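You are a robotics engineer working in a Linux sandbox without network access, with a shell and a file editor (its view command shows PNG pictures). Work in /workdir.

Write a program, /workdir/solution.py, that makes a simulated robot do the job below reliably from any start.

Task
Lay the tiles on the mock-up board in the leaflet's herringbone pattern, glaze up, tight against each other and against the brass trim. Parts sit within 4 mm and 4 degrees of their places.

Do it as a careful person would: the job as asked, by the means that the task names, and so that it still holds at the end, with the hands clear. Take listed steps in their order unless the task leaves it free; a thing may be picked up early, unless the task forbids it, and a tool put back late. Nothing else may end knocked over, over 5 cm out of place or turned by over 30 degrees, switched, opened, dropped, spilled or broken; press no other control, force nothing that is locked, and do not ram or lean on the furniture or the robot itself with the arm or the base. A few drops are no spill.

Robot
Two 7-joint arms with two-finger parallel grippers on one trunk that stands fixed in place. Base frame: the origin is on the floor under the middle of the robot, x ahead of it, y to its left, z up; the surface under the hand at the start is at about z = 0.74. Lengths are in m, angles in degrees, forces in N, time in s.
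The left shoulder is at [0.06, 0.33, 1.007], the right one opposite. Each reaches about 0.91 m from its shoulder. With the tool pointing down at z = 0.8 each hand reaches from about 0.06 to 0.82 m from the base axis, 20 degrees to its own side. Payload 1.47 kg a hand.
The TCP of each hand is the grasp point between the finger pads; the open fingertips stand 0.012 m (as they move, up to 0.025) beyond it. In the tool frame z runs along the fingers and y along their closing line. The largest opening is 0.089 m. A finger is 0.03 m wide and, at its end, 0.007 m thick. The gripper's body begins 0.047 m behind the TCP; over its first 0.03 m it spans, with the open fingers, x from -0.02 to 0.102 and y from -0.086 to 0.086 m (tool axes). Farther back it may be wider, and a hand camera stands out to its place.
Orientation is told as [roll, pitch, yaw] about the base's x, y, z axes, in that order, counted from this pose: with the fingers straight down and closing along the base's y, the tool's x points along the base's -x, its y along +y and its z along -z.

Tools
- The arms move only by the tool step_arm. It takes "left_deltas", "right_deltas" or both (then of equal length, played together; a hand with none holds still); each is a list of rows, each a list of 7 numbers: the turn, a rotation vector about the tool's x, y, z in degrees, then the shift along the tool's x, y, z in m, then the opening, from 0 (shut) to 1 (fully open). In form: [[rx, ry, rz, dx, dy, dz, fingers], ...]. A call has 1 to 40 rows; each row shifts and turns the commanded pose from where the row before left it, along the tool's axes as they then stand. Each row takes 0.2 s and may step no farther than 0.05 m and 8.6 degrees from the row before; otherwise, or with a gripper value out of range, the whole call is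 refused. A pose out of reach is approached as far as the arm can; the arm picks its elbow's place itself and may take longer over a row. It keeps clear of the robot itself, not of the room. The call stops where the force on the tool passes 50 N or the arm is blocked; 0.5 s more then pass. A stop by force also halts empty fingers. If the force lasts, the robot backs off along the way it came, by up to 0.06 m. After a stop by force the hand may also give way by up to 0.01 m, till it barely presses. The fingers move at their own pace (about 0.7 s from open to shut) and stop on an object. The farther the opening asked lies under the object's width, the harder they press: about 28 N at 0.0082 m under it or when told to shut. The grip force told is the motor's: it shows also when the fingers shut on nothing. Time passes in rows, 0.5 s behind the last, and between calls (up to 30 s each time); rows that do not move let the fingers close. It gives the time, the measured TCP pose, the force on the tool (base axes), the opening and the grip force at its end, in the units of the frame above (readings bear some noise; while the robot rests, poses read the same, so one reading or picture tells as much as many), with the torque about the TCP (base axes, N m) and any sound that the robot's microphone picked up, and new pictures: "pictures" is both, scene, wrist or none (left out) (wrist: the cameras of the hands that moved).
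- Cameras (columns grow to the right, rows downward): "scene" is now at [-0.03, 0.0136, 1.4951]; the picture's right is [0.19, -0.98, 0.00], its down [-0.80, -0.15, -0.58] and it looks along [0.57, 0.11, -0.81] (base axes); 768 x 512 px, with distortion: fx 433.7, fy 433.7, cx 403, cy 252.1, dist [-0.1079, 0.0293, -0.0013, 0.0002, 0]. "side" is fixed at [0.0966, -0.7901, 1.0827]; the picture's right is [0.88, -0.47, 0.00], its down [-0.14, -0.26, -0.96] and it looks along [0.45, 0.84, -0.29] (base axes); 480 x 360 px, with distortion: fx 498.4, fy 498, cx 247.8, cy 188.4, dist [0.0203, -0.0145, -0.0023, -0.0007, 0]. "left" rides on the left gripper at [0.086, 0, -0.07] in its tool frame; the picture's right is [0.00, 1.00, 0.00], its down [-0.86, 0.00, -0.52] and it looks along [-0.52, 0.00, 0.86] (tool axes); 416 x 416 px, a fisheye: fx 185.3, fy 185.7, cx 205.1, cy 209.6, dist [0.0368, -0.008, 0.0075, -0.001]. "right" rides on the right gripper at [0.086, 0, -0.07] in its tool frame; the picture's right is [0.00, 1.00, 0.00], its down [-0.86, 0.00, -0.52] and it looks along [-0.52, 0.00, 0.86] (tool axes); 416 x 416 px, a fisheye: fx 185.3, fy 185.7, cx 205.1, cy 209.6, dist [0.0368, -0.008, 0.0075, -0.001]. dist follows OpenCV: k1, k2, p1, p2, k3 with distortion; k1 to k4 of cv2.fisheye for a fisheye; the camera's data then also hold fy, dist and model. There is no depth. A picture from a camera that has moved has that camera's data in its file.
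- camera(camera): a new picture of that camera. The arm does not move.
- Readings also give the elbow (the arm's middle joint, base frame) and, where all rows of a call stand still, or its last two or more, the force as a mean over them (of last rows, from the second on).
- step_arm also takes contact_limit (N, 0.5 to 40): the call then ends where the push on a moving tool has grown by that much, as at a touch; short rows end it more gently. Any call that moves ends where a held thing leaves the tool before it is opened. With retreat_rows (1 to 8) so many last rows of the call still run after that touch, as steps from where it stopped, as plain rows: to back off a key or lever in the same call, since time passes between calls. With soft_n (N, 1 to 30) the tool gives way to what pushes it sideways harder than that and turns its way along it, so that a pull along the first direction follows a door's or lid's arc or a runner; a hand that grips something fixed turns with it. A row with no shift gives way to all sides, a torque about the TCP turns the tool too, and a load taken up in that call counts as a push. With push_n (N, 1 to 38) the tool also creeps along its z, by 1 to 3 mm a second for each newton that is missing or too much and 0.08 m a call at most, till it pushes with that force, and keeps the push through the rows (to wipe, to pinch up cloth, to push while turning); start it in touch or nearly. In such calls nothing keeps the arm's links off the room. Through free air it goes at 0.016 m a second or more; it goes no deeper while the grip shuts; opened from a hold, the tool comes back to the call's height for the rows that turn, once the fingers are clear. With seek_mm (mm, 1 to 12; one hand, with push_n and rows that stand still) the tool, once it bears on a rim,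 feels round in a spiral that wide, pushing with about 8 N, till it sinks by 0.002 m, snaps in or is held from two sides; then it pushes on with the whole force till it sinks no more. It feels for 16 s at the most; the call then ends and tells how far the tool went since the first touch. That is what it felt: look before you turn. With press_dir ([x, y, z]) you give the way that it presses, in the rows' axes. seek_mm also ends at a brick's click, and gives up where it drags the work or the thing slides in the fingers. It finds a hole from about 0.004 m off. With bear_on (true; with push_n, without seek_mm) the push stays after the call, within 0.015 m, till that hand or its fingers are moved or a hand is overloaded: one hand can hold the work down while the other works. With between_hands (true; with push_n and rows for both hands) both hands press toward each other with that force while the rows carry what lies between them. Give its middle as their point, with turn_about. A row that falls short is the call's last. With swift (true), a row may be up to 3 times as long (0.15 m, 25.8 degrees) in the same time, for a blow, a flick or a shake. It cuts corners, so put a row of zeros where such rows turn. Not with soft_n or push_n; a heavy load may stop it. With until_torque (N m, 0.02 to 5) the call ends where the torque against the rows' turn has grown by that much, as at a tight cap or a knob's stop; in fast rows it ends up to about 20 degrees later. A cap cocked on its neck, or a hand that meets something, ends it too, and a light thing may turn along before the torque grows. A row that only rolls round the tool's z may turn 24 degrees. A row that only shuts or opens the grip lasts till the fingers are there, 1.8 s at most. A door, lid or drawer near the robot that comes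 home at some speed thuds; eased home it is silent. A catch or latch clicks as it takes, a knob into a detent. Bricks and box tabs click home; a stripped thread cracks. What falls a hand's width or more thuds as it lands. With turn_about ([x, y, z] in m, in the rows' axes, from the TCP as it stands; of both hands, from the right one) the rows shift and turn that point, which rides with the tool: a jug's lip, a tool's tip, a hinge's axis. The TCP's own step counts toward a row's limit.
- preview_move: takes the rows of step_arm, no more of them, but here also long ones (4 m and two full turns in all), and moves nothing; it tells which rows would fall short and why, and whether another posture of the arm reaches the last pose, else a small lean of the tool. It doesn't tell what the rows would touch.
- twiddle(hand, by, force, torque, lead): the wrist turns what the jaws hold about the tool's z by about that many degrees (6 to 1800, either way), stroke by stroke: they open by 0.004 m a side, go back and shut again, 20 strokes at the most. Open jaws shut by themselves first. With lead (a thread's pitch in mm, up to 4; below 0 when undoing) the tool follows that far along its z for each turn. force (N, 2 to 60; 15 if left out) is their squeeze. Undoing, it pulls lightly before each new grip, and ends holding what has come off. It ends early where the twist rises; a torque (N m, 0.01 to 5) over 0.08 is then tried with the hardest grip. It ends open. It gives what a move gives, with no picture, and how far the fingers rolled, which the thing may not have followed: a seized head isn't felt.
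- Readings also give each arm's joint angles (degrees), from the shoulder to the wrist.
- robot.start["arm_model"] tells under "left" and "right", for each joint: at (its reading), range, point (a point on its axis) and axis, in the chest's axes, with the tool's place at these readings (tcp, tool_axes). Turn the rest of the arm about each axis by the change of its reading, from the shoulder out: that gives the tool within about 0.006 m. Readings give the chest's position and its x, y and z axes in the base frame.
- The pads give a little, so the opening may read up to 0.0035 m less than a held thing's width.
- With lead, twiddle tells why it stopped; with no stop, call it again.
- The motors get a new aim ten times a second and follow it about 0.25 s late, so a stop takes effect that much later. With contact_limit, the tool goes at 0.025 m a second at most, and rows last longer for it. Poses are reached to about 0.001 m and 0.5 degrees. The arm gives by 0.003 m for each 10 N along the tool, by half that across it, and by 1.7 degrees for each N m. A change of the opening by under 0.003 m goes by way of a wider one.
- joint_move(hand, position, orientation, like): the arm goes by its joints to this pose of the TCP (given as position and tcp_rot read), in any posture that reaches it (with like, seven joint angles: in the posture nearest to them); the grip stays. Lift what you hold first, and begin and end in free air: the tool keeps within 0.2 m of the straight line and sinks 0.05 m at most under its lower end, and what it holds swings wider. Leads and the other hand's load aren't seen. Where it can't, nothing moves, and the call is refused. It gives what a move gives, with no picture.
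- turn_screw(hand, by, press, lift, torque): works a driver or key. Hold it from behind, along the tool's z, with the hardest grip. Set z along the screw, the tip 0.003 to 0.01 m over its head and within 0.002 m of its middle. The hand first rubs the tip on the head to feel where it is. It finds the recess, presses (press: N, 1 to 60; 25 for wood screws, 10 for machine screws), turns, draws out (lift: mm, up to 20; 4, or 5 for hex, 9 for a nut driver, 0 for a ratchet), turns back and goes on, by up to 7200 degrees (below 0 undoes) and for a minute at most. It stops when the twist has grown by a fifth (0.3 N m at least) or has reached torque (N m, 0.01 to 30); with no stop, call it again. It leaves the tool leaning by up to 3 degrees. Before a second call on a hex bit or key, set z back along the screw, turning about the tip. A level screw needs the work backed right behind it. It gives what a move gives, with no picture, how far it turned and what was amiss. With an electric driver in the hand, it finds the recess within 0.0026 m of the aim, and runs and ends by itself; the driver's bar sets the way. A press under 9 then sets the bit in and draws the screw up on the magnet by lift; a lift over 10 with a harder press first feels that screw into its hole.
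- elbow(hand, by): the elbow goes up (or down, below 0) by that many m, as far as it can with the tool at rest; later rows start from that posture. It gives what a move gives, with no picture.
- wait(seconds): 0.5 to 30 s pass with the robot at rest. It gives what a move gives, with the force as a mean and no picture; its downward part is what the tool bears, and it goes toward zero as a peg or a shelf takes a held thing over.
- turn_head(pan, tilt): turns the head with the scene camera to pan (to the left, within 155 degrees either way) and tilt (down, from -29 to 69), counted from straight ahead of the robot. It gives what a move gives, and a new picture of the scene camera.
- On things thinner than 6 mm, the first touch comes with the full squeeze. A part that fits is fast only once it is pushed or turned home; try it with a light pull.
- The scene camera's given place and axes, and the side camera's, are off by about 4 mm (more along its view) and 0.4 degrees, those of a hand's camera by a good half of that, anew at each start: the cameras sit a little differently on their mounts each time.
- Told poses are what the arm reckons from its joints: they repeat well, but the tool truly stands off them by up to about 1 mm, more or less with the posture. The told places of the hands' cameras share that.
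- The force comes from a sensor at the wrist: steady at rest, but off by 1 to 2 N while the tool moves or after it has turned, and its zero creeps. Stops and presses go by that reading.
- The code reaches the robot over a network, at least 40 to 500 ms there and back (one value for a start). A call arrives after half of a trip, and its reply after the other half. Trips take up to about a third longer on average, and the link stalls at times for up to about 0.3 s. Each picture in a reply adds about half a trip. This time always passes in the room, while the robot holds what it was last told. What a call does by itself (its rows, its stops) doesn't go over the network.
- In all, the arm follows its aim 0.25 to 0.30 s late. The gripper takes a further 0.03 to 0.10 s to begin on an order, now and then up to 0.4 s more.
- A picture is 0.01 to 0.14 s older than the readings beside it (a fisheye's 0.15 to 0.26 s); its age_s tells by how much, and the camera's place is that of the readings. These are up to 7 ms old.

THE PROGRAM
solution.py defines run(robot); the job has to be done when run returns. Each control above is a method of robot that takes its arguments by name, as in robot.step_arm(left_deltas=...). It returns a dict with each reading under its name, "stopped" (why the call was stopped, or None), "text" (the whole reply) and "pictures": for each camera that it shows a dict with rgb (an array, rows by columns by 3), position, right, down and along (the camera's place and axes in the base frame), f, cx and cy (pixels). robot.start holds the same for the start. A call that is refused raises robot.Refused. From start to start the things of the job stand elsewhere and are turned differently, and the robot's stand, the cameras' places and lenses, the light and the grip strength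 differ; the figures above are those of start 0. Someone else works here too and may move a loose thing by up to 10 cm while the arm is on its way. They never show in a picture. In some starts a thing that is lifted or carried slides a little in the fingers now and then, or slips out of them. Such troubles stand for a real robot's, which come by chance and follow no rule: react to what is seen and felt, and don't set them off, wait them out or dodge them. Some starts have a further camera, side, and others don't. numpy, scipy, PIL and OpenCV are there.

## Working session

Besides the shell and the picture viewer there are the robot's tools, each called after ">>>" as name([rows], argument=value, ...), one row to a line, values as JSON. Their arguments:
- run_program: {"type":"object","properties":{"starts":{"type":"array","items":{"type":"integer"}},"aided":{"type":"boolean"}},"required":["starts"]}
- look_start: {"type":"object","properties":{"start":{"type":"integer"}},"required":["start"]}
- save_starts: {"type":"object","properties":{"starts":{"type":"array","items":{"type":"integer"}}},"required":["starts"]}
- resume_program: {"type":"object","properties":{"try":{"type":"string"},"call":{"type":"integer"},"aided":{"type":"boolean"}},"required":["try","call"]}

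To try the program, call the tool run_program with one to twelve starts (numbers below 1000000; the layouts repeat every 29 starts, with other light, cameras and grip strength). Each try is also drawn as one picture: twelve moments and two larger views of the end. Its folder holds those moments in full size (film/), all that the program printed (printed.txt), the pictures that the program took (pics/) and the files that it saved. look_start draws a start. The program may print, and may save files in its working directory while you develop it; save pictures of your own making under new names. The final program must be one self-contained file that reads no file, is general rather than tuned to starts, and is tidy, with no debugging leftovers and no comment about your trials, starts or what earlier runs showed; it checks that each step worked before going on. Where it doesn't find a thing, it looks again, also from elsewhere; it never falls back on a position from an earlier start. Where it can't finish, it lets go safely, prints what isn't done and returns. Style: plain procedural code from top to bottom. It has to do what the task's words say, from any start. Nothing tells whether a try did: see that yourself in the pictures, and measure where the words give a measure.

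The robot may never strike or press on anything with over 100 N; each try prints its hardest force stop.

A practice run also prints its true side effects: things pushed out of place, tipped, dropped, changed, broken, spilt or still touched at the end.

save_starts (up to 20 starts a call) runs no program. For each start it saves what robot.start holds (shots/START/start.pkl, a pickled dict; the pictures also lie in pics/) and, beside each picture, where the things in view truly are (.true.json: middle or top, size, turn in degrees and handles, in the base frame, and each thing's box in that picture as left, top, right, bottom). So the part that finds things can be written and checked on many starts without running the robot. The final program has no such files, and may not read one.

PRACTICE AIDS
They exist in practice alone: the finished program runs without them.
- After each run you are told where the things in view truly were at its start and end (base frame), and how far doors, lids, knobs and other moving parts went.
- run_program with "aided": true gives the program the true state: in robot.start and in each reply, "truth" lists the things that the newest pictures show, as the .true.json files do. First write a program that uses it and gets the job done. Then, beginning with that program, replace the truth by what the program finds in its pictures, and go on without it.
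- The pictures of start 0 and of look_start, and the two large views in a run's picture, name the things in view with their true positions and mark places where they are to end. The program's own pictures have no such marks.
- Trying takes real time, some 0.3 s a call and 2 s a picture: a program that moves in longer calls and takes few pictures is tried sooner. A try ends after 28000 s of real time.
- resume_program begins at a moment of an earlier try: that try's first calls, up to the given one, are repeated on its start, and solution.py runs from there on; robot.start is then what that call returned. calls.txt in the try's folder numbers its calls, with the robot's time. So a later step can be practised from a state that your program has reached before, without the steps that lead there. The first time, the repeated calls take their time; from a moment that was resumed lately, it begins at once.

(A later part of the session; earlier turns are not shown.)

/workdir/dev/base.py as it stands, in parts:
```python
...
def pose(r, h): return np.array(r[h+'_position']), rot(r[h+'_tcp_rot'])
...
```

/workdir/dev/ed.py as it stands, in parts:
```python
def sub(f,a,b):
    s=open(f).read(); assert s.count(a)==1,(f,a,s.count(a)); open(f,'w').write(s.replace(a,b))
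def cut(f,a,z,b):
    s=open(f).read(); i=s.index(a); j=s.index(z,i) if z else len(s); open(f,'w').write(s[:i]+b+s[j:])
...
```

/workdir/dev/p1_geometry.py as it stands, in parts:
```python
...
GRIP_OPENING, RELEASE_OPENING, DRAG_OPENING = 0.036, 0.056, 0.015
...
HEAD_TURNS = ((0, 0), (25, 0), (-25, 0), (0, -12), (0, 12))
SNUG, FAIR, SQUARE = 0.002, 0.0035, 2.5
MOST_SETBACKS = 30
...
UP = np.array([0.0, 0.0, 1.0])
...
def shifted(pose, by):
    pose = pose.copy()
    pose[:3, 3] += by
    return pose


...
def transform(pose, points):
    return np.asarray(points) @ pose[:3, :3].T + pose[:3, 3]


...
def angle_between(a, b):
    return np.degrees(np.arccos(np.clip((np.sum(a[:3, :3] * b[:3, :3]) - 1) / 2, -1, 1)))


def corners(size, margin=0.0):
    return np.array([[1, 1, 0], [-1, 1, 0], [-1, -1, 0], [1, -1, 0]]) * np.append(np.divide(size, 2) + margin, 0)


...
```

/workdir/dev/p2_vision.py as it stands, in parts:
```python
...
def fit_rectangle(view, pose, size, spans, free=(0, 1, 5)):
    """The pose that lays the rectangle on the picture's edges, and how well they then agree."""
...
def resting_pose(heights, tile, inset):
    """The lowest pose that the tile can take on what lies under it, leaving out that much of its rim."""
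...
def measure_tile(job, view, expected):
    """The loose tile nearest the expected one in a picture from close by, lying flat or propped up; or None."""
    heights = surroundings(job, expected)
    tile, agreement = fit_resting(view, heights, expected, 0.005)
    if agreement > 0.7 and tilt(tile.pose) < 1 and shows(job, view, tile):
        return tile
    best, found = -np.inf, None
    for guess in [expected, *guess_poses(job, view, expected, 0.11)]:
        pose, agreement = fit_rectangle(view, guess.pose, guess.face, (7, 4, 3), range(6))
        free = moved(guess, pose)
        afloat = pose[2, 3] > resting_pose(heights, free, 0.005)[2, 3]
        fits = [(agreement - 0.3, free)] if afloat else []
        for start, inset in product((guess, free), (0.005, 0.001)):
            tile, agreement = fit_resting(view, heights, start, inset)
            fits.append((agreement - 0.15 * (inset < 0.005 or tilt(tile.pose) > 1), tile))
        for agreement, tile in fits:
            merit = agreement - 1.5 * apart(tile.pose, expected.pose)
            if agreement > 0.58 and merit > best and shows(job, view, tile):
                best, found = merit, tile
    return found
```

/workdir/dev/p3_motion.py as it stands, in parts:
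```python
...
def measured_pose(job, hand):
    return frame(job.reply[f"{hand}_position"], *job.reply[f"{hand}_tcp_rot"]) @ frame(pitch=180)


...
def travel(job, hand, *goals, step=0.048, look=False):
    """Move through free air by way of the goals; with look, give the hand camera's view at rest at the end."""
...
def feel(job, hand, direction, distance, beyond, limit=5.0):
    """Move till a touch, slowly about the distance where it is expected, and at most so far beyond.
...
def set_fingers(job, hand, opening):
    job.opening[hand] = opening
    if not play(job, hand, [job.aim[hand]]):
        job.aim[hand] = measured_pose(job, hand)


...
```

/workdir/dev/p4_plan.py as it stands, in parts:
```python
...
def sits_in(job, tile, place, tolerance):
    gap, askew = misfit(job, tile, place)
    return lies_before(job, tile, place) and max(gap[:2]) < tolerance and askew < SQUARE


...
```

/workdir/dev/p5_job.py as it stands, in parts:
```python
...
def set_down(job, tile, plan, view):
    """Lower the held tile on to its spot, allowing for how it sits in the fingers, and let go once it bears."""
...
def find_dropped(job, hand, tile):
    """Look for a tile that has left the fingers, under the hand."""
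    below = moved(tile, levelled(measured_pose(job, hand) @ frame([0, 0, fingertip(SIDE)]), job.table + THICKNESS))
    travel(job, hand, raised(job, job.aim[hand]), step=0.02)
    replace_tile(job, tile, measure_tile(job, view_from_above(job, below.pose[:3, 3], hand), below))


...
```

```bash
cd /workdir; cat dev/p5_job.py; cat dev/logger.py dev/build.sh dev/ed.py
```

```text
# ---------------------------------------------------------------- handling a tile

def replace_tile(job, old, new):
    """Keep track of a tile that was seen from close by or was moved; new is None if it is gone."""
    job.loose = [tile for tile in job.loose if tile is not old]
    if new is not None:
        job.loose.append(new)
        job.at_work_on = new
    return new


def view_from_above(job, point, hand=None, height=0.12, twist=0):
    """The hand camera's view from over the point, or from as near to that as the hand gets."""
    hand = hand or min(HANDS, key=lambda name: norm(point - job.shoulder[name]) - 0.08 * (name == job.working))
    employ(job, hand)
    outward = (point - job.shoulder[hand]) * [1, 1, 0]
    heights, sweep = height_map(job), gripper_points(FULL_OPENING, FULL_OPENING)
    for distance in np.arange(np.clip(norm(outward) - 0.02, 0.3, 0.68), 0.25, -0.02):
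        position = np.append((job.shoulder[hand] + distance * unit(outward))[:2], job.board[2, 3] + height)
        pose = tool_pose(job, hand, position, -UP, twist)
        if is_clear(heights, pose, sweep):
            break
    job.opening[hand] = FULL_OPENING
    return travel(job, hand, pose, look=True)


def inspect(job, view, tile):
    """Measure the tile in the view, or else from two other sides; it may have been moved."""
    found = measure_tile(job, view, tile)
    for twist in (60, -60):
        found = found or measure_tile(job, view_from_above(job, tile.pose[:3, 3], twist=twist), tile)
    replace_tile(job, tile, found)
    if found is None:
        raise Setback(f"the {tile.name} is not where it was")
    return found


def pick_up(job, tile, plan):
    hand, normal = plan.hand, tile.pose[:3, 2]
    job.opening[hand] = plan.opening
    travel(job, hand, shifted(plan.pose, 0.045 * normal), shifted(plan.pose, 0.014 * normal), step=0.025)
    went, _ = feel(job, hand, -normal, 0.014, 0)
    if went < 0.0115:
        raise Setback(f"a finger met something beside the {tile.name}")
    set_fingers(job, hand, GRIP_OPENING)
    if not holds_tile(job, hand):
        set_fingers(job, hand, GRIP_OPENING)
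    if not holds_tile(job, hand):
        set_fingers(job, hand, plan.opening)
        raise Setback(f"the fingers did not close on the {tile.name}")


def set_down(job, tile, plan, view):
    """Lower the held tile on to its spot, allowing for how it sits in the fingers, and let go once it bears."""
    hand = plan.hand
    held = measured_pose(job, hand) @ inv(plan.hold)
    seen, agreement = fit_rectangle(view, held, tile.face, (16, 8, 4), (0, 2, 4))
    seen = seen if agreement > 0.4 else held
    slide = (seen[:3, 3] - held[:3, 3]) * [1, 1, 0]
    if norm(slide) > 0.003:
        travel(job, hand, shifted(job.aim[hand], -slide), step=0.01)
    drop = transform(seen, corners(tile.size))[:, 2].min() - plan.spot[2, 3]
    feel(job, hand, -UP, max(drop, 0), 0.012, limit=4.0)
    set_fingers(job, hand, RELEASE_OPENING)


def find_dropped(job, hand, tile):
    """Look for a tile that has left the fingers, under the hand."""
    below = moved(tile, levelled(measured_pose(job, hand) @ frame([0, 0, fingertip(SIDE)]), job.table + THICKNESS))
    travel(job, hand, raised(job, job.aim[hand]), step=0.02)
    replace_tile(job, tile, measure_tile(job, view_from_above(job, below.pose[:3, 3], hand), below))


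def carry(job, tile, plan):
    """Take the tile to the plan's spot. Gives the tile as it is then seen to lie."""
    hand = plan.hand
    pick_up(job, tile, plan)
    replace_tile(job, tile, None)
    clearance = CARRY_CLEARANCE + max(0, tile.pose[2, 3] - job.board[2, 3] - THICKNESS)
    goals = [raised(job, pose, clearance) for pose in (job.aim[hand], plan.spot @ plan.hold)]
    try:
        view = travel(job, hand, *goals, step=0.025, look=True)
    except Setback:
        if holds_tile(job, hand):
            raise
    if not holds_tile(job, hand):
        find_dropped(job, hand, tile)
        raise Setback(f"the {tile.name} slipped out of the fingers")
    set_down(job, tile, plan, view)
    view = travel(job, hand, shifted(job.aim[hand], 0.012 * UP), raised(job, job.aim[hand], 0.05), step=0.025, look=True)
    return inspect(job, view, moved(tile, plan.spot))


def drag(job, tile, plan):
    """Draw the tile along with the fingertips pressed lightly on its top. Gives it as it is then seen to lie."""
    hand = plan.hand
    job.opening[hand] = DRAG_OPENING
    travel(job, hand, shifted(plan.pose, 0.045 * UP), shifted(plan.pose, 0.012 * UP), step=0.02)
    if not feel(job, hand, -UP, 0.012, 0.006, limit=3.5)[1]:
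        raise Setback(f"the fingertips did not find the {tile.name}")
    start = job.aim[hand]
    marks = np.linspace(0, 1, 2 + int(norm(plan.shift) / 0.0065))
    play(job, hand, [start] * 3 + [shifted(start, mark * plan.shift) for mark in marks],
         push_n=6, press_dir=(-UP @ start[:3, :3]).tolist())
    job.aim[hand] = measured_pose(job, hand)
    replace_tile(job, tile, None)
    travel(job, hand, raised(job, job.aim[hand], 0.03), step=0.015)
    job.opening[hand] = plan.opening
    return inspect(job, travel(job, hand, raised(job, job.aim[hand]), look=True), moved(tile, plan.spot))


def push(job, tile, place, axis):
    """Push the tile along one of the board's axes till it is felt to stop. Tells whether it stopped at its place."""
    plan = plan_push(job, tile, place, axis)
    if plan is None:
        raise Setback(f"no hand gets behind the {tile.name}")
    hand = plan.hand
    approach = [] if hand == job.working else [raised(job, plan.pose)]
    employ(job, hand)
    job.opening[hand] = 0.0
    travel(job, hand, *approach, shifted(plan.pose, 0.025 * UP), shifted(plan.pose, 0.012 * UP), step=0.03)
    if feel(job, hand, -UP, 0.012, 0)[0] < 0.009:
        raise Setback(f"the fingers met something behind the {tile.name}")
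    left, touched = plan.distance, False
    for _ in range(3):
        went, touched = feel(job, hand, plan.direction, left, PUSH_BEYOND, limit=6.0)
        left -= went
        if left < 0.0005:
            break
    back = shifted(job.aim[hand], -0.004 * plan.direction)
    travel(job, hand, back, shifted(back, 0.025 * UP), step=0.015)
    return touched and left < 0.003


def seat(job, tile, place):
    """Push the tile into the corner that the trims and its neighbours form, till it is seen to sit there."""
    for tolerance in (SNUG, SNUG, FAIR, FAIR):
        if sits_in(job, tile, place, tolerance):
            replace_tile(job, tile, None)
            job.laid += 1
            return
        if not lies_before(job, tile, place):
            break
        gap = misfit(job, tile, place)[0]
        for axis in np.argsort(-gap[:2]):
            if not push(job, tile, place, axis):
                break
            gap[axis] = 0
            tile = replace_tile(job, tile, moved(tile, shifted(place.pose, -job.board[:3, :2] @ gap[:2])))
        hand = job.working
        job.opening[hand] = FULL_OPENING
        tile = inspect(job, travel(job, hand, raised(job, job.aim[hand], 0.075), step=0.02, look=True), tile)
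    raise Setback(f"the {tile.name} did not go home")


def let_go(job):
    """If the working hand still holds a tile, lower it till it bears and open the fingers."""
    hand = job.working
    if hand is not None and holds_tile(job, hand):
        feel(job, hand, -UP, max(0, job.aim[hand][2, 3] - fingertip(SIDE) - job.table), 0.003, limit=4.0)
        set_fingers(job, hand, RELEASE_OPENING)


def handle(job, tile, place):
    """Bring the tile into the place, by way of other spots if need be; without a place, out of the way."""
    job.at_work_on = tile
    for step in range(12):
        if lies_before(job, tile, place) and setbacks_at(job, tile) < 2:
            if step > 0:
                seat(job, tile, place)
                return
            tile = inspect(job, view_from_above(job, tile.pose[:3, 3]), tile)
            continue
        plan = plan_for(job, tile, place)
        if plan is None:
            raise Setback(f"no hand gets at the {tile.name}")
        hand, hover = plan.hand, raised(job, shifted(plan.pose, HOVER * UP), 0.045)
        if step > 0 and apart(job.aim[hand], hover) < 0.02 and angle_between(job.aim[hand], hover) < 25:
            tile = plan.action(job, tile, plan)
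            if place is None:
                return
        else:
            employ(job, hand)
            job.opening[hand] = plan.opening
            tile = inspect(job, travel(job, hand, hover, look=True), tile)
    raise Setback(f"the {tile.name} is getting no nearer to its place")


# ---------------------------------------------------------------- the job

def begin(robot):
    start = robot.start
    job = SimpleNamespace(
        robot=robot, reply=start, aim={}, opening={}, shoulder={}, working=None,
        mounts={camera: np.eye(4) for camera in ("scene", *HANDS)},
        table=ROUGH_TABLE_HEIGHT, bare=np.ones(MAP_SHAPE, bool), leaflet=np.zeros(MAP_SHAPE, bool),
        board=None, located=False, places=[], laid=0, in_doubt=False, loose=[], setbacks=[], at_work_on=None)
    for hand in HANDS:
        job.shoulder[hand] = np.add(start["chest position"], start["arm_model"][hand]["point"][0])
        job.opening[hand] = FULL_OPENING
        job.aim[hand] = measured_pose(job, hand)
    return job


def head_view(job, pan_by=0, tilt_by=0):
    pan, down = job.robot.start["head pan, tilt"]
    reply = job.robot.turn_head(pan=pan + pan_by, tilt=min(down + tilt_by, 68))
    return make_view(job, "scene", reply["pictures"]["scene"])


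def locate_board(job):
    """Find the board with the head, then measure it with both hands' cameras and take its height by touch."""
    park(job)
    for hand in HANDS:
        settle_arm(job, hand)
    for turn in HEAD_TURNS:
        view = head_view(job, *turn)
        job.board = spot_board(job, view)
        if job.board is not None:
            break
    else:
        raise Setback("the mock-up board is nowhere to be seen")
    chart_table(job, view)
    sightings = [(view, job.board)]
    middle = job.board[:3, 3]
    for hand in sorted(HANDS, key=lambda name: -norm(middle - job.shoulder[name])):
        for twist in (-90, 0, 90)[::1 if wrist(job, hand, job.aim[hand])[1] < 0 else -1]:
            view = view_from_above(job, middle, hand, 0.19, twist)
            board = spot_board(job, view)
            if board is not None and apart(board, job.board) < 0.04:
                sightings.append((view, board))
    if len(sightings) < 3:
        raise Setback("the hand cameras do not make out the board")
    calibrate(job, sightings, (0, 1, 2, 5))
    point = transform(job.board, [-0.04, 0.06 * np.sign(job.shoulder[hand][1]), fingertip(0) + 0.015])
    job.opening[hand] = 0.0
    travel(job, hand, tool_pose(job, hand, point, -UP, twist))
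    went, touched = feel(job, hand, -UP, 0.012, 0.02, limit=3.5)
    if not touched:
        raise Setback("the fingers do not find the board")
    job.board[2, 3] += 0.015 - went
    calibrate(job, sightings, (0, 1, 5))
    job.located = True


def survey(job):
    """With both arms out of the way, see which tiles lie where."""
    park(job)
    view = head_view(job)
    chart_table(job, view)
    take_stock(job, view, job.board[:3, 3], 1.4)
    job.in_doubt |= bool(strays(job)) or not all(shows(job, view, place) for place in job.places[:job.laid])


def search(job, place):
    """Look from elsewhere for a tile to go on with: with the head turned, then with the hands' cameras."""
    for turn in HEAD_TURNS[1:]:
        take_stock(job, head_view(job, *turn), job.board[:3, 3], 1.6)
        choice = choose(job, place)
        if choice is not None:
            return choice
    for aside, ahead in product((0.35, 0, -0.35), (-0.25, 0.05)):
        point = transform(job.board, [ahead, aside, 0])
        take_stock(job, view_from_above(job, point, height=0.22), point, 0.6)
        choice = choose(job, place)
        if choice is not None:
            return choice
    raise Setback("no tile to go on with is in sight and within reach")


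def laid_tile(job, views, place):
    """The tile that lies in or about the place, as the clearest of the views shows it, or None."""
    best, found = 0.5, None
    for view in views:
        pose, agreement = fit_rectangle(view, place.pose, place.face, (6, 4, 3))
        if agreement > best and shows(job, view, moved(place, pose)):
            best, found = agreement, moved(place, pose)
    return found


def review(job):
    """Check the laid tiles from above and push back what has crept out. Tells whether all sat in their places."""
    overviews = [view_from_above(job, job.board[:3, 3], height=0.17, twist=twist) for twist in (-50, 50)]
    sound = True
    for index, place in enumerate(job.places[:job.laid]):
        tile = laid_tile(job, overviews, place)
        if tile is None or not sits_in(job, tile, place, SNUG):
            tile = laid_tile(job, [view_from_above(job, place.pose[:3, 3], twist=twist) for twist in (60, -30)], place)
        if tile is None:
            job.laid = index
            raise Setback(f"a laid {place.name} has left its place")
        sound &= sits_in(job, tile, place, FAIR)
        for axis in (0, 1):
            if not sits_in(job, tile, place, SNUG) and plan_push(job, tile, place, axis) is not None:
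                push(job, tile, place, axis)
    job.in_doubt = False
    return sound


def advance(job):
    """Do the next thing that the job needs. Tells whether the job is done."""
    job.at_work_on = None
    let_go(job)
    if not job.located:
        locate_board(job)
    survey(job)
    place = job.places[job.laid] if job.laid < len(PATTERN) else None
    if place is None and not strays(job):
        if not review(job):
            raise Setback("the pattern is not tight")
        return True
    if job.in_doubt and job.laid > 0 and not strays(job):
        review(job)
    handle(job, *(choose(job, place) or search(job, place)))
    return False


def run(robot):
    job = begin(robot)
    done = False
    while not done and len(job.setbacks) < MOST_SETBACKS:
        try:
            done = advance(job)
        except (Setback, robot.Refused) as setback:
            print(f"Setback: {setback}")
            job.setbacks.append(job.at_work_on)
    try:
        let_go(job)
        park(job)
    except (Setback, robot.Refused) as setback:
        print(f"The hands may not be clear: {setback}")
    if done:
        print(f"All {len(PATTERN)} tiles are laid and checked.")
    else:
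        print(f"Not done: {len(PATTERN) - job.laid} of {len(PATTERN)} tiles are not laid, and the rest may not be tight.")


# ======== development logging ========
import time as _time, pickle as _pk
_N=[0]
def _d(t): return 'None' if t is None else f"{t.name} {np.round(t.pose[:3,3],4).tolist()} yaw {heading(t.pose):.1f} tilt {tilt(t.pose):.1f}"
def _truth(job,t):
    T=job.reply.get('truth')
    if not T or t is None: return ''
    b=min(T,key=lambda b:norm(np.array(b['centre'])-t.pose[:3,3]+[0,0,.005]))
    return f" | true {b['name'][:7]} d={np.round((t.pose[:3,3]-.005*t.pose[:3,2]-b['centre'])*1e3,1).tolist()} yaw {b['yaw']} tilt {b['tilt']}"
def _wrap(name,post,pre=None):
    f=globals()[name]
    def g(*a,**k):
        if pre: pre(*a,**k)
        t=_time.process_time(); r=f(*a,**k); s=post(r,*a,**k)
        if s is not None: print(f"[{a[0].reply['time_s'] if hasattr(a[0],'reply') else ''}] {name}: {s}"+(f" cpu {_time.process_time()-t:.1f}" if _time.process_time()-t>2 else ''))
        return r
    g.__name__=name
    globals()[name]=g
def _dump(kind):
    def f(job,views,*a):
        _N[0]+=1
        J={k:v for k,v in vars(job).items() if k not in('robot','reply','bare','leaflet')}
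        J['bare']=np.packbits(job.bare); J['leaflet']=np.packbits(job.leaflet)
        vs=[dict(camera=v.camera,lens={**v.lens,'rgb':cv2.imencode('.png',v.lens['rgb'])[1]}) for v in (views if isinstance(views,list) else [views])]
        _pk.dump(dict(kind=kind,job=J,views=vs,args=a,truth=job.reply.get('truth'),t=job.reply['time_s']),open(f'case{_N[0]:03d}.pkl','wb'))
    return f
def _play(r,job,hand,poses,**o):
    R=job.reply; e=(measured_pose(job,hand)[:3,3]-poses[-1][:3,3])*1e3
    x=[f'{k}: {v}' for k,v in R.items() if k not in job.robot.start and not any(w in k for w in('allow','mean','stopped in'))]
    st=(R['stopped'] or ''); st='touch' if 'as much as was asked' in st else st
    return f"   {hand[0]} n={len(poses)} {R[hand+'_position']} e={np.round(e,1).tolist()} F={R[hand+'_contact_force']} w={R[hand+'_gripper_width']} f={R[hand+'_finger_force']} q={np.round(R[hand+'_joint angles']).astype(int).tolist()} {np.round(wrist(job,hand,poses[-1]),3).tolist()} {'PIC' if o.get('pictures') else ''} {st} {' NOTE '+str(x) if x else ''}"
_wrap('play',_play)
_wrap('measure_tile',lambda r,job,view,e:f"#{_N[0]} "+_d(r)+_truth(job,r)+(f" a={trace_rim(view,r.pose,r.face,3).agreement:.2f} off {apart(r.pose,e.pose)*1e3:.0f}" if r else '')+(f" gap {np.round(misfit(job,r,job.places[job.laid])[0]*1e3,1).tolist()}" if r is not None and job.laid<15 and apart(r.pose,job.places[job.laid].pose)<.08 else ''),_dump('measure'))
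_wrap('laid_tile',lambda r,job,vs,p:'None' if r is None else f"{p.name} gap {np.round(misfit(job,r,p)[0][:2]*1e3,1).tolist()} {misfit(job,r,p)[1]:.1f} a={max(trace_rim(v,r.pose,r.face,3).agreement for v in vs):.2f}")
_wrap('feel',lambda r,job,hand,d,dist,*a,**k:f"  dir {np.round(d,1).tolist()} left {(dist-r[0])*1e3:.1f} {r[1]}")
_wrap('calibrate',lambda r,job,s,f:f"{len(s)} {np.round(job.board[:3,3],4)} {heading(job.board):.2f} "+str({c:np.round(m[:3,3]*1e3,1).tolist() for c,m in job.mounts.items()}))
_wrap('take_stock',lambda r,job,*a:f"laid {job.laid} loose {len(job.loose)} strays {[_d(t) for t in strays(job)]}"+(' COUNT '+str([_d(t) for t in job.loose]) if sorted(t.name for t in job.loose)!=sorted(t.name for t in job.places[job.laid:]) else ''))
_wrap('choose',lambda r,job,p:'None' if r is None else f"{_d(r[0])} {'ASIDE' if r[1] is None else ''}")
for _n in('carry','drag'): _wrap(_n,lambda *a:None,lambda job,t,p:print(f"[{job.reply['time_s']}] {p.action.__name__}: {p.hand} lean {tilt(p.pose):.0f} open {p.opening} spot {np.round(p.spot[:3,3],3)} cost {p.cost:.1f}"))
_wrap('plan_push',lambda r,*a:'None' if r is None else f"  {r.hand} lean {tilt(r.pose):.0f} dist {r.distance:.3f}")
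_wrap('fit_rectangle',lambda r,view,pose,size,spans,free=(0,1,5):f"in hand {np.round((inv(pose)@r[0])[:3,3]*1e3,1)} {angle_between(pose,r[0]):.1f} deg, agree {r[1]:.2f}" if tuple(free)==(0,2,4) else None)
_run=run
def run(robot):
    try: _run(robot)
    finally: print(('.'*99+'\n')*1)
cd /workdir; cat dev/p[0-9]_*.py > solution.py; for x in "$@"; do cat dev/$x.py >> solution.py; done; python3 -c "import ast;ast.parse(open('/workdir/solution.py').read())"; date
def sub(f,a,b):
    s=open(f).read(); assert s.count(a)==1,(f,a,s.count(a)); open(f,'w').write(s.replace(a,b))
def cut(f,a,z,b):
    s=open(f).read(); i=s.index(a); j=s.index(z,i) if z else len(s); open(f,'w').write(s[:i]+b+s[j:])
p1,p2,p3,p4,p5=['/workdir/dev/'+n for n in('p1_geometry.py','p2_vision.py','p3_motion.py','p4_plan.py','p5_job.py')]
```

```bash
cd /workdir; grep -h "in hand" runs/008_start0/printed.txt runs/008_start2/printed.txt runs/007_start0/printed.txt; cat dev/t19.py; cat dev/off.py
```

```text
[] fit_rectangle: in hand [-2.1  0.  -6.3] 0.6 deg, agree 0.75
[] fit_rectangle: in hand [-1.4  0.   0.7] 0.0 deg, agree 0.90
[] fit_rectangle: in hand [-0.2  0.   0.8] 0.2 deg, agree 0.90
[] fit_rectangle: in hand [ 1.3  0.  -0.3] 0.8 deg, agree 0.72
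[] fit_rectangle: in hand [ 1.3 -0.   0.8] 1.3 deg, agree 0.72
[] fit_rectangle: in hand [ 0.8  0.  -1.2] 1.5 deg, agree 0.77
[] fit_rectangle: in hand [-0.5  0.  -2.1] 1.4 deg, agree 0.50
[] fit_rectangle: in hand [1.9 0.  1.7] 1.0 deg, agree 0.89
[] fit_rectangle: in hand [-0.9 -0.   1.7] 0.0 deg, agree 0.70
[] fit_rectangle: in hand [-0.2  0.  -0.1] 0.8 deg, agree 0.86
[] fit_rectangle: in hand [ 0.2  0.  -0.1] 0.8 deg, agree 0.83
[] fit_rectangle: in hand [-0.   0.   0.8] 2.5 deg, agree 0.59
[] fit_rectangle: in hand [1.2 0.  1.1] 0.6 deg, agree 0.76
[] fit_rectangle: in hand [-0.9  0.   1.8] 0.7 deg, agree 0.54
[] fit_rectangle: in hand [-0.9  0.  -0.4] 0.9 deg, agree 0.66
[] fit_rectangle: in hand [-0.7  0.  -1.2] 1.1 deg, agree 0.72
[] fit_rectangle: in hand [ 1.3  0.  -2.1] 1.7 deg, agree 0.45
[] fit_rectangle: in hand [ 1.6 -0.  -2.3] 1.7 deg, agree 0.48
[] fit_rectangle: in hand [ 16.   -0.  -16.1] 10.4 deg, agree 0.47
[] fit_rectangle: in hand [-0.1 -0.  -1.5] 2.0 deg, agree 0.70
[] fit_rectangle: in hand [-1.9 -0.  -0.9] 1.2 deg, agree 0.77
[] fit_rectangle: in hand [ 0.5  0.  -1.5] 1.0 deg, agree 0.77
[] fit_rectangle: in hand [-2.9  0.  -1.2] 1.0 deg, agree 0.81
[] fit_rectangle: in hand [ 0.7 -0.  -3.1] 4.7 deg, agree 0.77
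[] fit_rectangle: in hand [-0.7 -0.  -0.1] 0.7 deg, agree 0.93
[] fit_rectangle: in hand [ 0.9 -0.   0.3] 0.3 deg, agree 0.80
[] fit_rectangle: in hand [-0.8 -0.   0. ] 0.9 deg, agree 0.70
[] fit_rectangle: in hand [1.2 0.  0.6] 2.2 deg, agree 0.59
[] fit_rectangle: in hand [1.2 0.  1.2] 1.1 deg, agree 0.71
[] fit_rectangle: in hand [-2.6  0.   1.3] 0.5 deg, agree 0.74
[] fit_rectangle: in hand [ 0.7 -0.  -5.1] 0.6 deg, agree 0.45
[] fit_rectangle: in hand [-1.4  0.  -6.9] 2.0 deg, agree 0.70
[] fit_rectangle: in hand [ 0.   0.  -0.2] 0.1 deg, agree 0.80
[] fit_rectangle: in hand [-0.  -0.  -5.8] 2.3 deg, agree 0.74
[] fit_rectangle: in hand [ 1.2  0.  -4.7] 10.5 deg, agree 0.38
exec(open('/workdir/dev/off.py').read())
def held_pics(run):
    out=[]
    for f in sorted(glob.glob(run+'/pics/*.json')):
        if 'scene' in f or 'side' in f or 'true' in f: continue
        c=json.load(open(f)); R=np.column_stack([c['right'],c['down'],c['along']])
        Rt=np.array([[0,-.855,-.518],[1,0,0],[0,-.518,.855]]); T=R@Rt.T; p=np.array(c['position'])-T@[.086,0,-.07]
        if abs(p[2]-.81)<.004: out.append(f[:-5])
    return out
if __name__=='__main__':
    P=held_pics('runs/008_start2')[:8]+held_pics('runs/008_start0')[:1]+held_pics('runs/007_start0')[:3]
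    ims=[cv2.imread(p+'.png')[70:370,55:355] for p in P]
    for p,im in zip(P,ims): cv2.putText(im,p[5:15]+p[-9:],(3,14),0,.5,(0,255,255))
    cv2.imwrite('pics/z.png',np.vstack([np.hstack(ims[i:i+4]) for i in (0,4,8)]))
import json,glob,pickle,time,sys
for f in sorted(glob.glob('/workdir/dev/p[0-9]_*.py')): exec(compile(open(f).read(),f,'exec'))
np.set_printoptions(precision=4,suppress=True,linewidth=170)
def load(path):
    c=json.load(open(path+'.json')); c={k:(np.array(v) if isinstance(v,list) else v) for k,v in c.items()}
    c['rgb']=cv2.imread(path+'.png')[:,:,::-1].copy(); return c
def newjob():
    return SimpleNamespace(table=0.74,mounts={c:np.eye(4) for c in('scene','left','right')},bare=np.ones(MAP_SHAPE,bool),leaflet=np.zeros(MAP_SHAPE,bool),places=[],laid=0,loose=[],noted=[],failures=[],
      shoulder={'left':np.array([.06,.33,1.007]),'right':np.array([.06,-.33,1.007])})
def V(job,path): return make_view(job,path.split('_')[-1],load(path))
def desc(t): return 'None' if t is None else f"{t.name} {t.pose[:3,3]} yaw {heading(t.pose):.1f} tilt {tilt(t.pose):.1f}"
def truetile(t): return make_tile(t['name'].split()[0],SIDE if 'half' in t['name'] else 2*SIDE,frame(np.add(t['centre'],[0,0,.005]),yaw=t['yaw']))
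def draw(view,tiles,sc=2,im=None,col=(0,0,255)):
    if im is None: im=cv2.resize(view.lens['rgb'][:,:,::-1],None,fx=sc,fy=sc,interpolation=cv2.INTER_CUBIC)
    for t in tiles:
        c=corners(t.size); P=np.vstack([np.linspace(a,b,6) for a,b in zip(c,np.roll(c,-1,0))])
        cv2.polylines(im,[np.int32(((project(view,transform(t.pose,P))+.5)*sc-.5)*16)],True,col if t.colour=='green' else (255,0,0),1,cv2.LINE_AA,4)
    return im
def case(path):
    c=pickle.load(open(path,'rb')); job=SimpleNamespace(**c['job'])
    for k in('bare','leaflet'): setattr(job,k,np.unpackbits(getattr(job,k)).reshape(MAP_SHAPE)>0)
    views=[make_view(job,v['camera'],{**v['lens'],'rgb':cv2.imdecode(v['lens']['rgb'],1)}) for v in c['views']]
    return job,views,c['args'],c
```

```bash
cd /workdir; nproc; free -g | head -2; df -h . | tail -1; du -sh runs/008_start0; python3 - <<'E'
exec(open('dev/ed.py').read())
cut(p5,"def set_down(","def find_dropped(",'''def set_down(job, tile, plan, view):
    """Lower the held tile on to its spot, allowing for how it sits in the fingers, and let go once it bears."""
    hand = plan.hand
    held = measured_pose(job, hand) @ inv(plan.hold)
    seen, agreement = fit_rectangle(view, held, tile.face, (16, 8, 4), (0, 2, 4))
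    slide = (seen[:3, 3] - held[:3, 3]) * [1, 1, 0]
    if agreement > 0.6 and norm(slide) > 0.003:
        travel(job, hand, shifted(job.aim[hand], -slide), step=0.01)
    depth = held[2, 3] - plan.spot[2, 3]
    sag = np.clip(held[2, 3] - transform(seen, corners(tile.size))[:, 2].min(), 0, 0.012)
    feel(job, hand, -UP, depth - sag, sag + 0.006, limit=4.0)
    set_fingers(job, hand, RELEASE_OPENING)


''')
sub(p2,'''        afloat = pose[2, 3] > resting_pose(heights, free, 0.005)[2, 3]
''','''        rest = resting_pose(heights, free, 0.005)
        afloat = pose[2, 3] - rest[2, 3] > (0.006 if angle_between(pose, rest) < 4 else 0)
''')
sub(p1,"SNUG, FAIR, SQUARE = 0.002, 0.0035, 2.5","SNUG, FAIR = (0.002, 2.5), (0.0035, 3.5)")
sub(p4,"max(gap[:2]) < tolerance and askew < SQUARE","max(gap[:2]) < tolerance[0] and askew < tolerance[1]")
sub('dev/logger.py',"_N=[0]\n","_N=[0]\n_P=print\n_L=open('log.txt','w',buffering=1)\ndef print(*a):\n    _P(*a,file=_L)\n    if not str(a[0]).startswith('['): _P(*a)\n")
cut('dev/logger.py',"_run=run",None,"")
E
grep -c . runs/008_start0/printed.txt; grep -h laid_tile runs/008_start*/printed.txt; bash dev/build.sh logger
```

```text
2
               total        used        free      shared  buff/cache   available
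Mem:               3           0           3           0           0           3
/dev/vda        252G  1.7G   80G   3% /
54M	runs/008_start0
615
[911.9] laid_tile: green half tile gap [-0.5, -1.5] 0.8 a=0.89
[911.9] laid_tile: white tile gap [0.2, -1.3] 0.1 a=0.99
[911.9] laid_tile: white tile gap [-0.0, -1.1] 0.3 a=0.99
[911.9] laid_tile: white half tile gap [1.0, -3.0] 0.1 a=0.98
[911.9] laid_tile: green half tile gap [0.6, -1.4] 0.3 a=0.77
[911.9] laid_tile: green tile gap [-1.7, -3.1] 2.0 a=0.81
[911.9] laid_tile: green tile gap [-1.3, -2.7] 2.1 a=0.80
[911.9] laid_tile: green tile gap [-0.6, -2.9] 0.8 a=0.77
[911.9] laid_tile: green half tile gap [1.7, -1.3] 0.8 a=0.73
[911.9] laid_tile: white half tile gap [0.5, -2.7] 0.2 a=0.99
[911.9] laid_tile: white tile gap [0.3, -1.1] 0.4 a=0.99
[911.9] laid_tile: white tile gap [0.8, -1.8] 0.7 a=0.99
[911.9] laid_tile: white tile gap [2.1, -2.6] 0.4 a=0.99
[917.5] laid_tile: white tile gap [1.2, -2.1] 0.2 a=1.00
[917.5] laid_tile: green half tile gap [2.8, -2.1] 0.9 a=0.89
[923.5] laid_tile: green half tile gap [2.7, -2.8] 2.3 a=0.85
[931.4] laid_tile: green tile gap [1.6, -1.9] 2.1 a=0.86
[874.8] laid_tile: green half tile gap [-0.3, 0.3] 0.1 a=0.59
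[874.8] laid_tile: white tile gap [-0.2, -1.0] 0.0 a=0.99
[874.8] laid_tile: white tile gap [-0.3, -0.7] 0.3 a=0.98
[874.8] laid_tile: white half tile gap [-0.4, -0.8] 0.2 a=0.98
[874.8] laid_tile: green half tile gap [0.6, -1.1] 0.5 a=0.79
[874.8] laid_tile: green tile gap [0.7, -1.5] 0.4 a=0.66
[874.8] laid_tile: green tile gap [-2.6, -0.5] 2.1 a=0.84
[874.8] laid_tile: green tile gap [0.6, -0.8] 1.7 a=0.74
[874.8] laid_tile: green half tile gap [1.3, -0.1] 0.3 a=0.57
[874.8] laid_tile: white half tile gap [-1.3, 0.4] 0.0 a=0.98
[874.8] laid_tile: white tile gap [-0.5, -1.3] 0.3 a=0.99
[874.8] laid_tile: white tile gap [0.1, -1.3] 0.7 a=0.99
[874.8] laid_tile: white tile gap [0.1, -0.1] 0.3 a=0.99
[874.8] laid_tile: green half tile gap [-1.4, -2.2] 0.9 a=0.80
[874.8] laid_tile: green tile gap [0.3, 1.3] 1.0 a=0.86
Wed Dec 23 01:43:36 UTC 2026
```

>>> run_program(starts=[3,34,6,7,8,9], aided=true)

```text
start 3: the program ran to its end; ended at 852 s after 341 calls; force stops 0; side effects: none; picture: runs/009_start3/film.png
truly, at the start (base frame, m): green half tile middle [0.669, -0.216, 0.745], turned -112.0 degrees; white backsplash tile middle [0.722, 0.41, 0.745], turned 77.0 degrees; white backsplash tile middle [0.817, -0.084, 0.745], turned -144.0 degrees; white half tile middle [0.431, -0.116, 0.745], turned -123.0 degrees; green half tile middle [0.809, 0.393, 0.745], turned 6.0 degrees; green backsplash tile middle [0.414, 0.579, 0.745], turned 120.0 degrees; green backsplash tile middle [0.71, -0.112, 0.745], turned -89.0 degrees; green backsplash tile middle [0.461, 0.313, 0.745], turned -54.0 degrees; green half tile middle [0.592, 0.541, 0.745], turned -97.0 degrees; white half tile middle [0.553, -0.356, 0.745], turned -120.0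 degrees; white backsplash tile middle [0.563, -0.089, 0.745], turned -13.0 degrees; white backsplash tile middle [0.843, 0.555, 0.745], turned 126.0 degrees; white backsplash tile middle [0.592, 0.437, 0.745], turned -120.0 degrees; green half tile middle [0.519, -0.193, 0.745], turned 158.0 degrees; green backsplash tile middle [0.717, 0.572, 0.745], turned -114.0 degrees
truly, at the end (base frame, m): green half tile middle [0.585, 0.076, 0.763], turned -90.0 degrees; white backsplash tile middle [0.735, 0.201, 0.763], turned 90.0 degrees; white backsplash tile middle [0.636, 0.101, 0.763], turned -90.0 degrees; white half tile middle [0.636, 0.276, 0.763], turned -90.0 degrees; green half tile middle [0.735, 0.077, 0.763], turned 0.0 degrees; green backsplash tile middle [0.661, 0.176, 0.763], turned -180.0 degrees; green backsplash tile middle [0.611, 0.027, 0.763], turned -180.0 degrees; green backsplash tile middle [0.611, 0.226, 0.763], turned 0.0 degrees; green half tile middle [0.735, 0.276, 0.763], turned -90.0 degrees; white half tile middle [0.735, 0.027, 0.763], turned -180.0 degrees; white backsplash tile middle [0.686, 0.051, 0.763], turned 90.0 degrees; white backsplash tile middle [0.586, 0.151, 0.763], turned 90.0 degrees; white backsplash tile middle [0.686, 0.251, 0.763], turned -90.0 degrees; green half tile middle [0.586, 0.276, 0.763], turned -180.0 degrees; green backsplash tile middle [0.71, 0.126, 0.763], turned 0.0 degrees
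All 15 tiles are laid and checked.

start 34: the program ran to its end; ended at 1065 s after 367 calls; force stops 0; side effects: none; picture: runs/009_start34/film.png
truly, at the start (base frame, m): green half tile middle [0.681, -0.416, 0.745], turned 120.0 degrees; white backsplash tile middle [0.829, 0.168, 0.745], turned -59.0 degrees; white backsplash tile middle [0.859, -0.198, 0.745], turned -87.0 degrees; white half tile middle [0.47, -0.317, 0.745], turned 94.0 degrees; green half tile middle [0.711, 0.267, 0.745], turned -79.0 degrees; green backsplash tile middle [0.511, 0.415, 0.745], turned 32.0 degrees; green backsplash tile middle [0.764, -0.247, 0.745], turned -80.0 degrees; green backsplash tile middle [0.319, 0.183, 0.745], turned -116.0 degrees; green half tile middle [0.614, 0.379, 0.745], turned 79.0 degrees; white half tile middle [0.597, -0.41, 0.745], turned 162.0 degrees; white backsplash tile middle [0.637, -0.291, 0.745], turned -79.0 degrees; white backsplash tile middle [0.889, 0.355, 0.745], turned -20.0 degrees; white backsplash tile middle [0.479, 0.267, 0.745], turned -78.0 degrees; green half tile middle [0.456, -0.414, 0.745], turned 36.0 degrees; green backsplash tile middle [0.763, 0.407, 0.745], turned -108.0 degrees
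truly, at the end (base frame, m): green half tile middle [0.735, -0.074, 0.763], turned -180.0 degrees; white backsplash tile middle [0.635, -0.049, 0.763], turned -90.0 degrees; white backsplash tile middle [0.586, 0.001, 0.763], turned -90.0 degrees; white half tile middle [0.636, 0.125, 0.763], turned 90.0 degrees; green half tile middle [0.735, 0.125, 0.763], turned -90.0 degrees; green backsplash tile middle [0.661, 0.026, 0.763], turned 0.0 degrees; green backsplash tile middle [0.71, -0.024, 0.763], turned -180.0 degrees; green backsplash tile middle [0.611, 0.076, 0.763], turned 0.0 degrees; green half tile middle [0.586, 0.125, 0.763], turned 90.0 degrees; white half tile middle [0.735, -0.123, 0.763], turned -180.0 degrees; white backsplash tile middle [0.686, 0.1, 0.763], turned -90.0 degrees; white backsplash tile middle [0.686, -0.099, 0.763], turned -90.0 degrees; white backsplash tile middle [0.735, 0.051, 0.763], turned -90.0 degrees; green half tile middle [0.586, -0.073, 0.763], turned 90.0 degrees; green backsplash tile middle [0.611, -0.124, 0.763], turned -180.0 degrees
Setback: the green tile did not go home
All 15 tiles are laid and checked.

start 6: the program ran to its end; ended at 1784 s after 618 calls; force stops 0; side effects: none; picture: runs/009_start6/film.png
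truly, at the start (base frame, m): green half tile middle [0.771, -0.018, 0.745], turned -179.0 degrees; white backsplash tile middle [0.669, 0.52, 0.745], turned 177.0 degrees; white backsplash tile middle [0.777, 0.075, 0.745], turned -177.0 degrees; white half tile middle [0.359, 0.106, 0.745], turned -135.0 degrees; green half tile middle [0.847, 0.649, 0.745], turned 69.0 degrees; green backsplash tile middle [0.456, 0.675, 0.745], turned -175.0 degrees; green backsplash tile middle [0.661, 0.045, 0.745], turned -107.0 degrees; green backsplash tile middle [0.398, 0.455, 0.745], turned -89.0 degrees; green half tile middle [0.494, 0.778, 0.745], turned 126.0 degrees; white half tile middle [0.524, -0.184, 0.745], turned -82.0 degrees; white backsplash tile middle [0.579, 0.034, 0.745], turned -87.0 degrees; white backsplash tile middle [0.745, 0.695, 0.745], turned -91.0 degrees; white backsplash tile middle [0.535, 0.552, 0.745], turned -99.0 degrees; green half tile middle [0.443, 0.088, 0.745], turned -85.0 degrees; green backsplash tile middle [0.637, 0.636, 0.745], turned 135.0 degrees
truly, at the end (base frame, m): green half tile middle [0.685, 0.226, 0.763], turned 180.0 degrees; white backsplash tile middle [0.586, 0.251, 0.763], turned 90.0 degrees; white backsplash tile middle [0.635, 0.201, 0.763], turned -90.0 degrees; white half tile middle [0.586, 0.425, 0.763], turned -90.0 degrees; green half tile middle [0.847, 0.649, 0.745], turned 69.0 degrees; green backsplash tile middle [0.456, 0.675, 0.745], turned -175.0 degrees; green backsplash tile middle [0.611, 0.326, 0.763], turned 0.0 degrees; green backsplash tile middle [0.561, 0.376, 0.763], turned 0.0 degrees; green half tile middle [0.685, 0.425, 0.763], turned 90.0 degrees; white half tile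 middle [0.685, 0.176, 0.763], turned -90.0 degrees; white backsplash tile middle [0.685, 0.351, 0.763], turned -90.0 degrees; white backsplash tile middle [0.536, 0.301, 0.763], turned -90.0 degrees; white backsplash tile middle [0.636, 0.4, 0.763], turned -90.0 degrees; green half tile middle [0.536, 0.425, 0.763], turned 0.0 degrees; green backsplash tile middle [0.66, 0.276, 0.763], turned 180.0 degrees
Setback: the fingers did not close on the white half tile
Setback: the green half tile is getting no nearer to its place
Setback: the green half tile is not where it was
Setback: the green half tile is getting no nearer to its place
Setback: the green half tile is not where it was
Setback: the green half tile is getting no nearer to its place
Setback: the green half tile is not where it was
Setback: the green half tile is getting no nearer to its place
Setback: the green half tile is not where it was
Setback: the fingers did not close on the white half tile
Setback: the fingers did not close on the white half tile
Setback: the white half tile is not where it was
Setback: the fingertips did not find the white half tile
Setback: the fingertips did not find the white half tile
Setback: the white half tile is not where it was
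Setback: the white half tile is not where it was
Setback: the fingertips did not find the white half tile
Setback: the left hand falls short of its goal
Setback: the left hand falls short of its goal
Setback: the left hand falls short of its goal
Setback: the left hand falls short of its goal
Setback: the left hand falls short of its goal
Setback: the left hand falls short of its goal
Setback: the left hand falls short of its goal
Setback: the left hand falls short of its goal
Setback: the left hand falls short of its goal
Setback: the left hand falls short of its goal
Setback: the left hand falls short of its goal
Setback: the left hand falls short of its goal
Setback: the left hand falls short of its goal
The hands may not be clear: the left hand falls short of its goal
Not done: 2 of 15 tiles are not laid, and the rest may not be tight.

start 7: the program ran to its end; ended at 874 s after 329 calls; force stops 0; side effects: none; picture: runs/009_start7/film.png
truly, at the start (base frame, m): green half tile middle [0.684, -0.355, 0.745], turned 122.0 degrees; white backsplash tile middle [0.679, 0.3, 0.745], turned -102.0 degrees; white backsplash tile middle [0.746, -0.229, 0.745], turned -102.0 degrees; white half tile middle [0.417, -0.166, 0.745], turned 156.0 degrees; green half tile middle [0.793, 0.271, 0.745], turned 164.0 degrees; green backsplash tile middle [0.566, 0.587, 0.745], turned 134.0 degrees; green backsplash tile middle [0.649, -0.22, 0.745], turned -84.0 degrees; green backsplash tile middle [0.434, 0.295, 0.745], turned -22.0 degrees; green half tile middle [0.529, 0.425, 0.745], turned 29.0 degrees; white half tile middle [0.554, -0.39, 0.745], turned -165.0 degrees; white backsplash tile middle [0.56, -0.207, 0.745], turned -93.0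 degrees; white backsplash tile middle [0.846, 0.405, 0.745], turned 58.0 degrees; white backsplash tile middle [0.59, 0.3, 0.745], turned -78.0 degrees; green half tile middle [0.408, -0.325, 0.745], turned 133.0 degrees; green backsplash tile middle [0.676, 0.465, 0.745], turned 68.0 degrees
truly, at the end (base frame, m): green half tile middle [0.685, -0.023, 0.763], turned -180.0 degrees; white backsplash tile middle [0.636, 0.151, 0.763], turned -90.0 degrees; white backsplash tile middle [0.586, 0.002, 0.763], turned -90.0 degrees; white half tile middle [0.586, 0.176, 0.763], turned 180.0 degrees; green half tile middle [0.536, -0.023, 0.763], turned 90.0 degrees; green backsplash tile middle [0.66, 0.026, 0.763], turned -180.0 degrees; green backsplash tile middle [0.611, 0.076, 0.763], turned 180.0 degrees; green backsplash tile middle [0.561, 0.126, 0.763], turned 0.0 degrees; green half tile middle [0.685, 0.176, 0.763], turned 0.0 degrees; white half tile middle [0.685, -0.073, 0.763], turned -180.0 degrees; white backsplash tile middle [0.636, -0.048, 0.763], turned -90.0 degrees; white backsplash tile middle [0.535, 0.051, 0.763], turned 90.0 degrees; white backsplash tile middle [0.685, 0.101, 0.763], turned -90.0 degrees; green half tile middle [0.536, 0.176, 0.763], turned 180.0 degrees; green backsplash tile middle [0.561, -0.073, 0.763], turned 0.0 degrees
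All 15 tiles are laid and checked.

start 8: the program ran to its end; ended at 964 s after 381 calls; force stops 0; side effects: none; picture: runs/009_start8/film.png
truly, at the start (base frame, m): green half tile middle [0.596, -0.334, 0.745], turned 152.0 degrees; white backsplash tile middle [0.682, 0.34, 0.745], turned -167.0 degrees; white backsplash tile middle [0.774, -0.208, 0.745], turned -98.0 degrees; white half tile middle [0.308, -0.127, 0.745], turned -110.0 degrees; green half tile middle [0.801, 0.206, 0.745], turned 4.0 degrees; green backsplash tile middle [0.407, 0.496, 0.745], turned -164.0 degrees; green backsplash tile middle [0.662, -0.207, 0.745], turned -92.0 degrees; green backsplash tile middle [0.402, 0.302, 0.745], turned -105.0 degrees; green half tile middle [0.548, 0.509, 0.745], turned 8.0 degrees; white half tile middle [0.494, -0.382, 0.745], turned 21.0 degrees; white backsplash tile middle [0.593, -0.2, 0.745], turned 91.0 degrees; white backsplash tile middle [0.823, 0.533, 0.745], turned 72.0 degrees; white backsplash tile middle [0.565, 0.315, 0.745], turned 115.0 degrees; green half tile middle [0.467, -0.221, 0.745], turned -38.0 degrees; green backsplash tile middle [0.701, 0.459, 0.745], turned -91.0 degrees
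truly, at the end (base frame, m): green half tile middle [0.536, 0.176, 0.763], turned 180.0 degrees; white backsplash tile middle [0.636, 0.151, 0.763], turned 90.0 degrees; white backsplash tile middle [0.586, 0.001, 0.763], turned -90.0 degrees; white half tile middle [0.586, 0.176, 0.763], turned -90.0 degrees; green half tile middle [0.685, -0.023, 0.763], turned 0.0 degrees; green backsplash tile middle [0.66, 0.026, 0.763], turned -180.0 degrees; green backsplash tile middle [0.561, -0.073, 0.763], turned 180.0 degrees; green backsplash tile middle [0.561, 0.126, 0.763], turned 0.0 degrees; green half tile middle [0.685, 0.176, 0.763], turned 0.0 degrees; white half tile middle [0.685, -0.073, 0.763], turned 0.0 degrees; white backsplash tile middle [0.636, -0.048, 0.763], turned 90.0 degrees; white backsplash tile middle [0.536, 0.051, 0.763], turned 90.0 degrees; white backsplash tile middle [0.685, 0.101, 0.763], turned 90.0 degrees; green half tile middle [0.536, -0.023, 0.763], turned 0.0 degrees; green backsplash tile middle [0.611, 0.076, 0.763], turned 0.0 degrees
Setback: the green half tile slipped out of the fingers
Setback: the green half tile slipped out of the fingers
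All 15 tiles are laid and checked.

start 9: the program ran to its end; ended at 1096 s after 440 calls; force stops 0; side effects: none; picture: runs/009_start9/film.png
truly, at the start (base frame, m): green half tile middle [0.602, -0.298, 0.745], turned -14.0 degrees; white backsplash tile middle [0.672, 0.356, 0.745], turned -96.0 degrees; white backsplash tile middle [0.765, -0.108, 0.745], turned -136.0 degrees; white half tile middle [0.324, -0.101, 0.745], turned 78.0 degrees; green half tile middle [0.755, 0.329, 0.745], turned 127.0 degrees; green backsplash tile middle [0.443, 0.515, 0.745], turned -79.0 degrees; green backsplash tile middle [0.658, -0.167, 0.745], turned -98.0 degrees; green backsplash tile middle [0.391, 0.283, 0.745], turned 66.0 degrees; green half tile middle [0.597, 0.489, 0.745], turned -180.0 degrees; white half tile middle [0.428, -0.201, 0.745], turned -130.0 degrees; white backsplash tile middle [0.533, -0.178, 0.745], turned -136.0 degrees; white backsplash tile middle [0.754, 0.503, 0.745], turned 70.0 degrees; white backsplash tile middle [0.495, 0.352, 0.745], turned -74.0 degrees; green half tile middle [0.339, -0.193, 0.745], turned -152.0 degrees; green backsplash tile middle [0.662, 0.502, 0.745], turned -90.0 degrees
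truly, at the end (base frame, m): green half tile middle [0.685, 0.027, 0.763], turned 0.0 degrees; white backsplash tile middle [0.685, 0.151, 0.763], turned -90.0 degrees; white backsplash tile middle [0.586, 0.051, 0.763], turned -90.0 degrees; white half tile middle [0.685, -0.023, 0.763], turned 90.0 degrees; green half tile middle [0.685, 0.226, 0.763], turned 90.0 degrees; green backsplash tile middle [0.66, 0.076, 0.763], turned 0.0 degrees; green backsplash tile middle [0.611, 0.126, 0.763], turned 180.0 degrees; green backsplash tile middle [0.56, 0.176, 0.763], turned 0.0 degrees; green half tile middle [0.536, 0.027, 0.763], turned 90.0 degrees; white half tile middle [0.586, 0.226, 0.763], turned -90.0 degrees; white backsplash tile middle [0.636, 0.002, 0.763], turned -90.0 degrees; white backsplash tile middle [0.536, 0.101, 0.763], turned 90.0 degrees; white backsplash tile middle [0.636, 0.201, 0.763], turned -90.0 degrees; green half tile middle [0.536, 0.226, 0.763], turned -90.0 degrees; green backsplash tile middle [0.561, -0.023, 0.763], turned 180.0 degrees
Setback: the green half tile slipped out of the fingers
Setback: the fingers did not close on the green half tile
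Setback: the green half tile did not go home
Setback: the white half tile did not go home
Setback: the fingers did not close on the white half tile
Setback: the fingers did not close on the white half tile
Setback: the fingertips did not find the white half tile
Setback: the fingertips did not find the white half tile
Setback: the green tile slipped out of the fingers
All 15 tiles are laid and checked.
```

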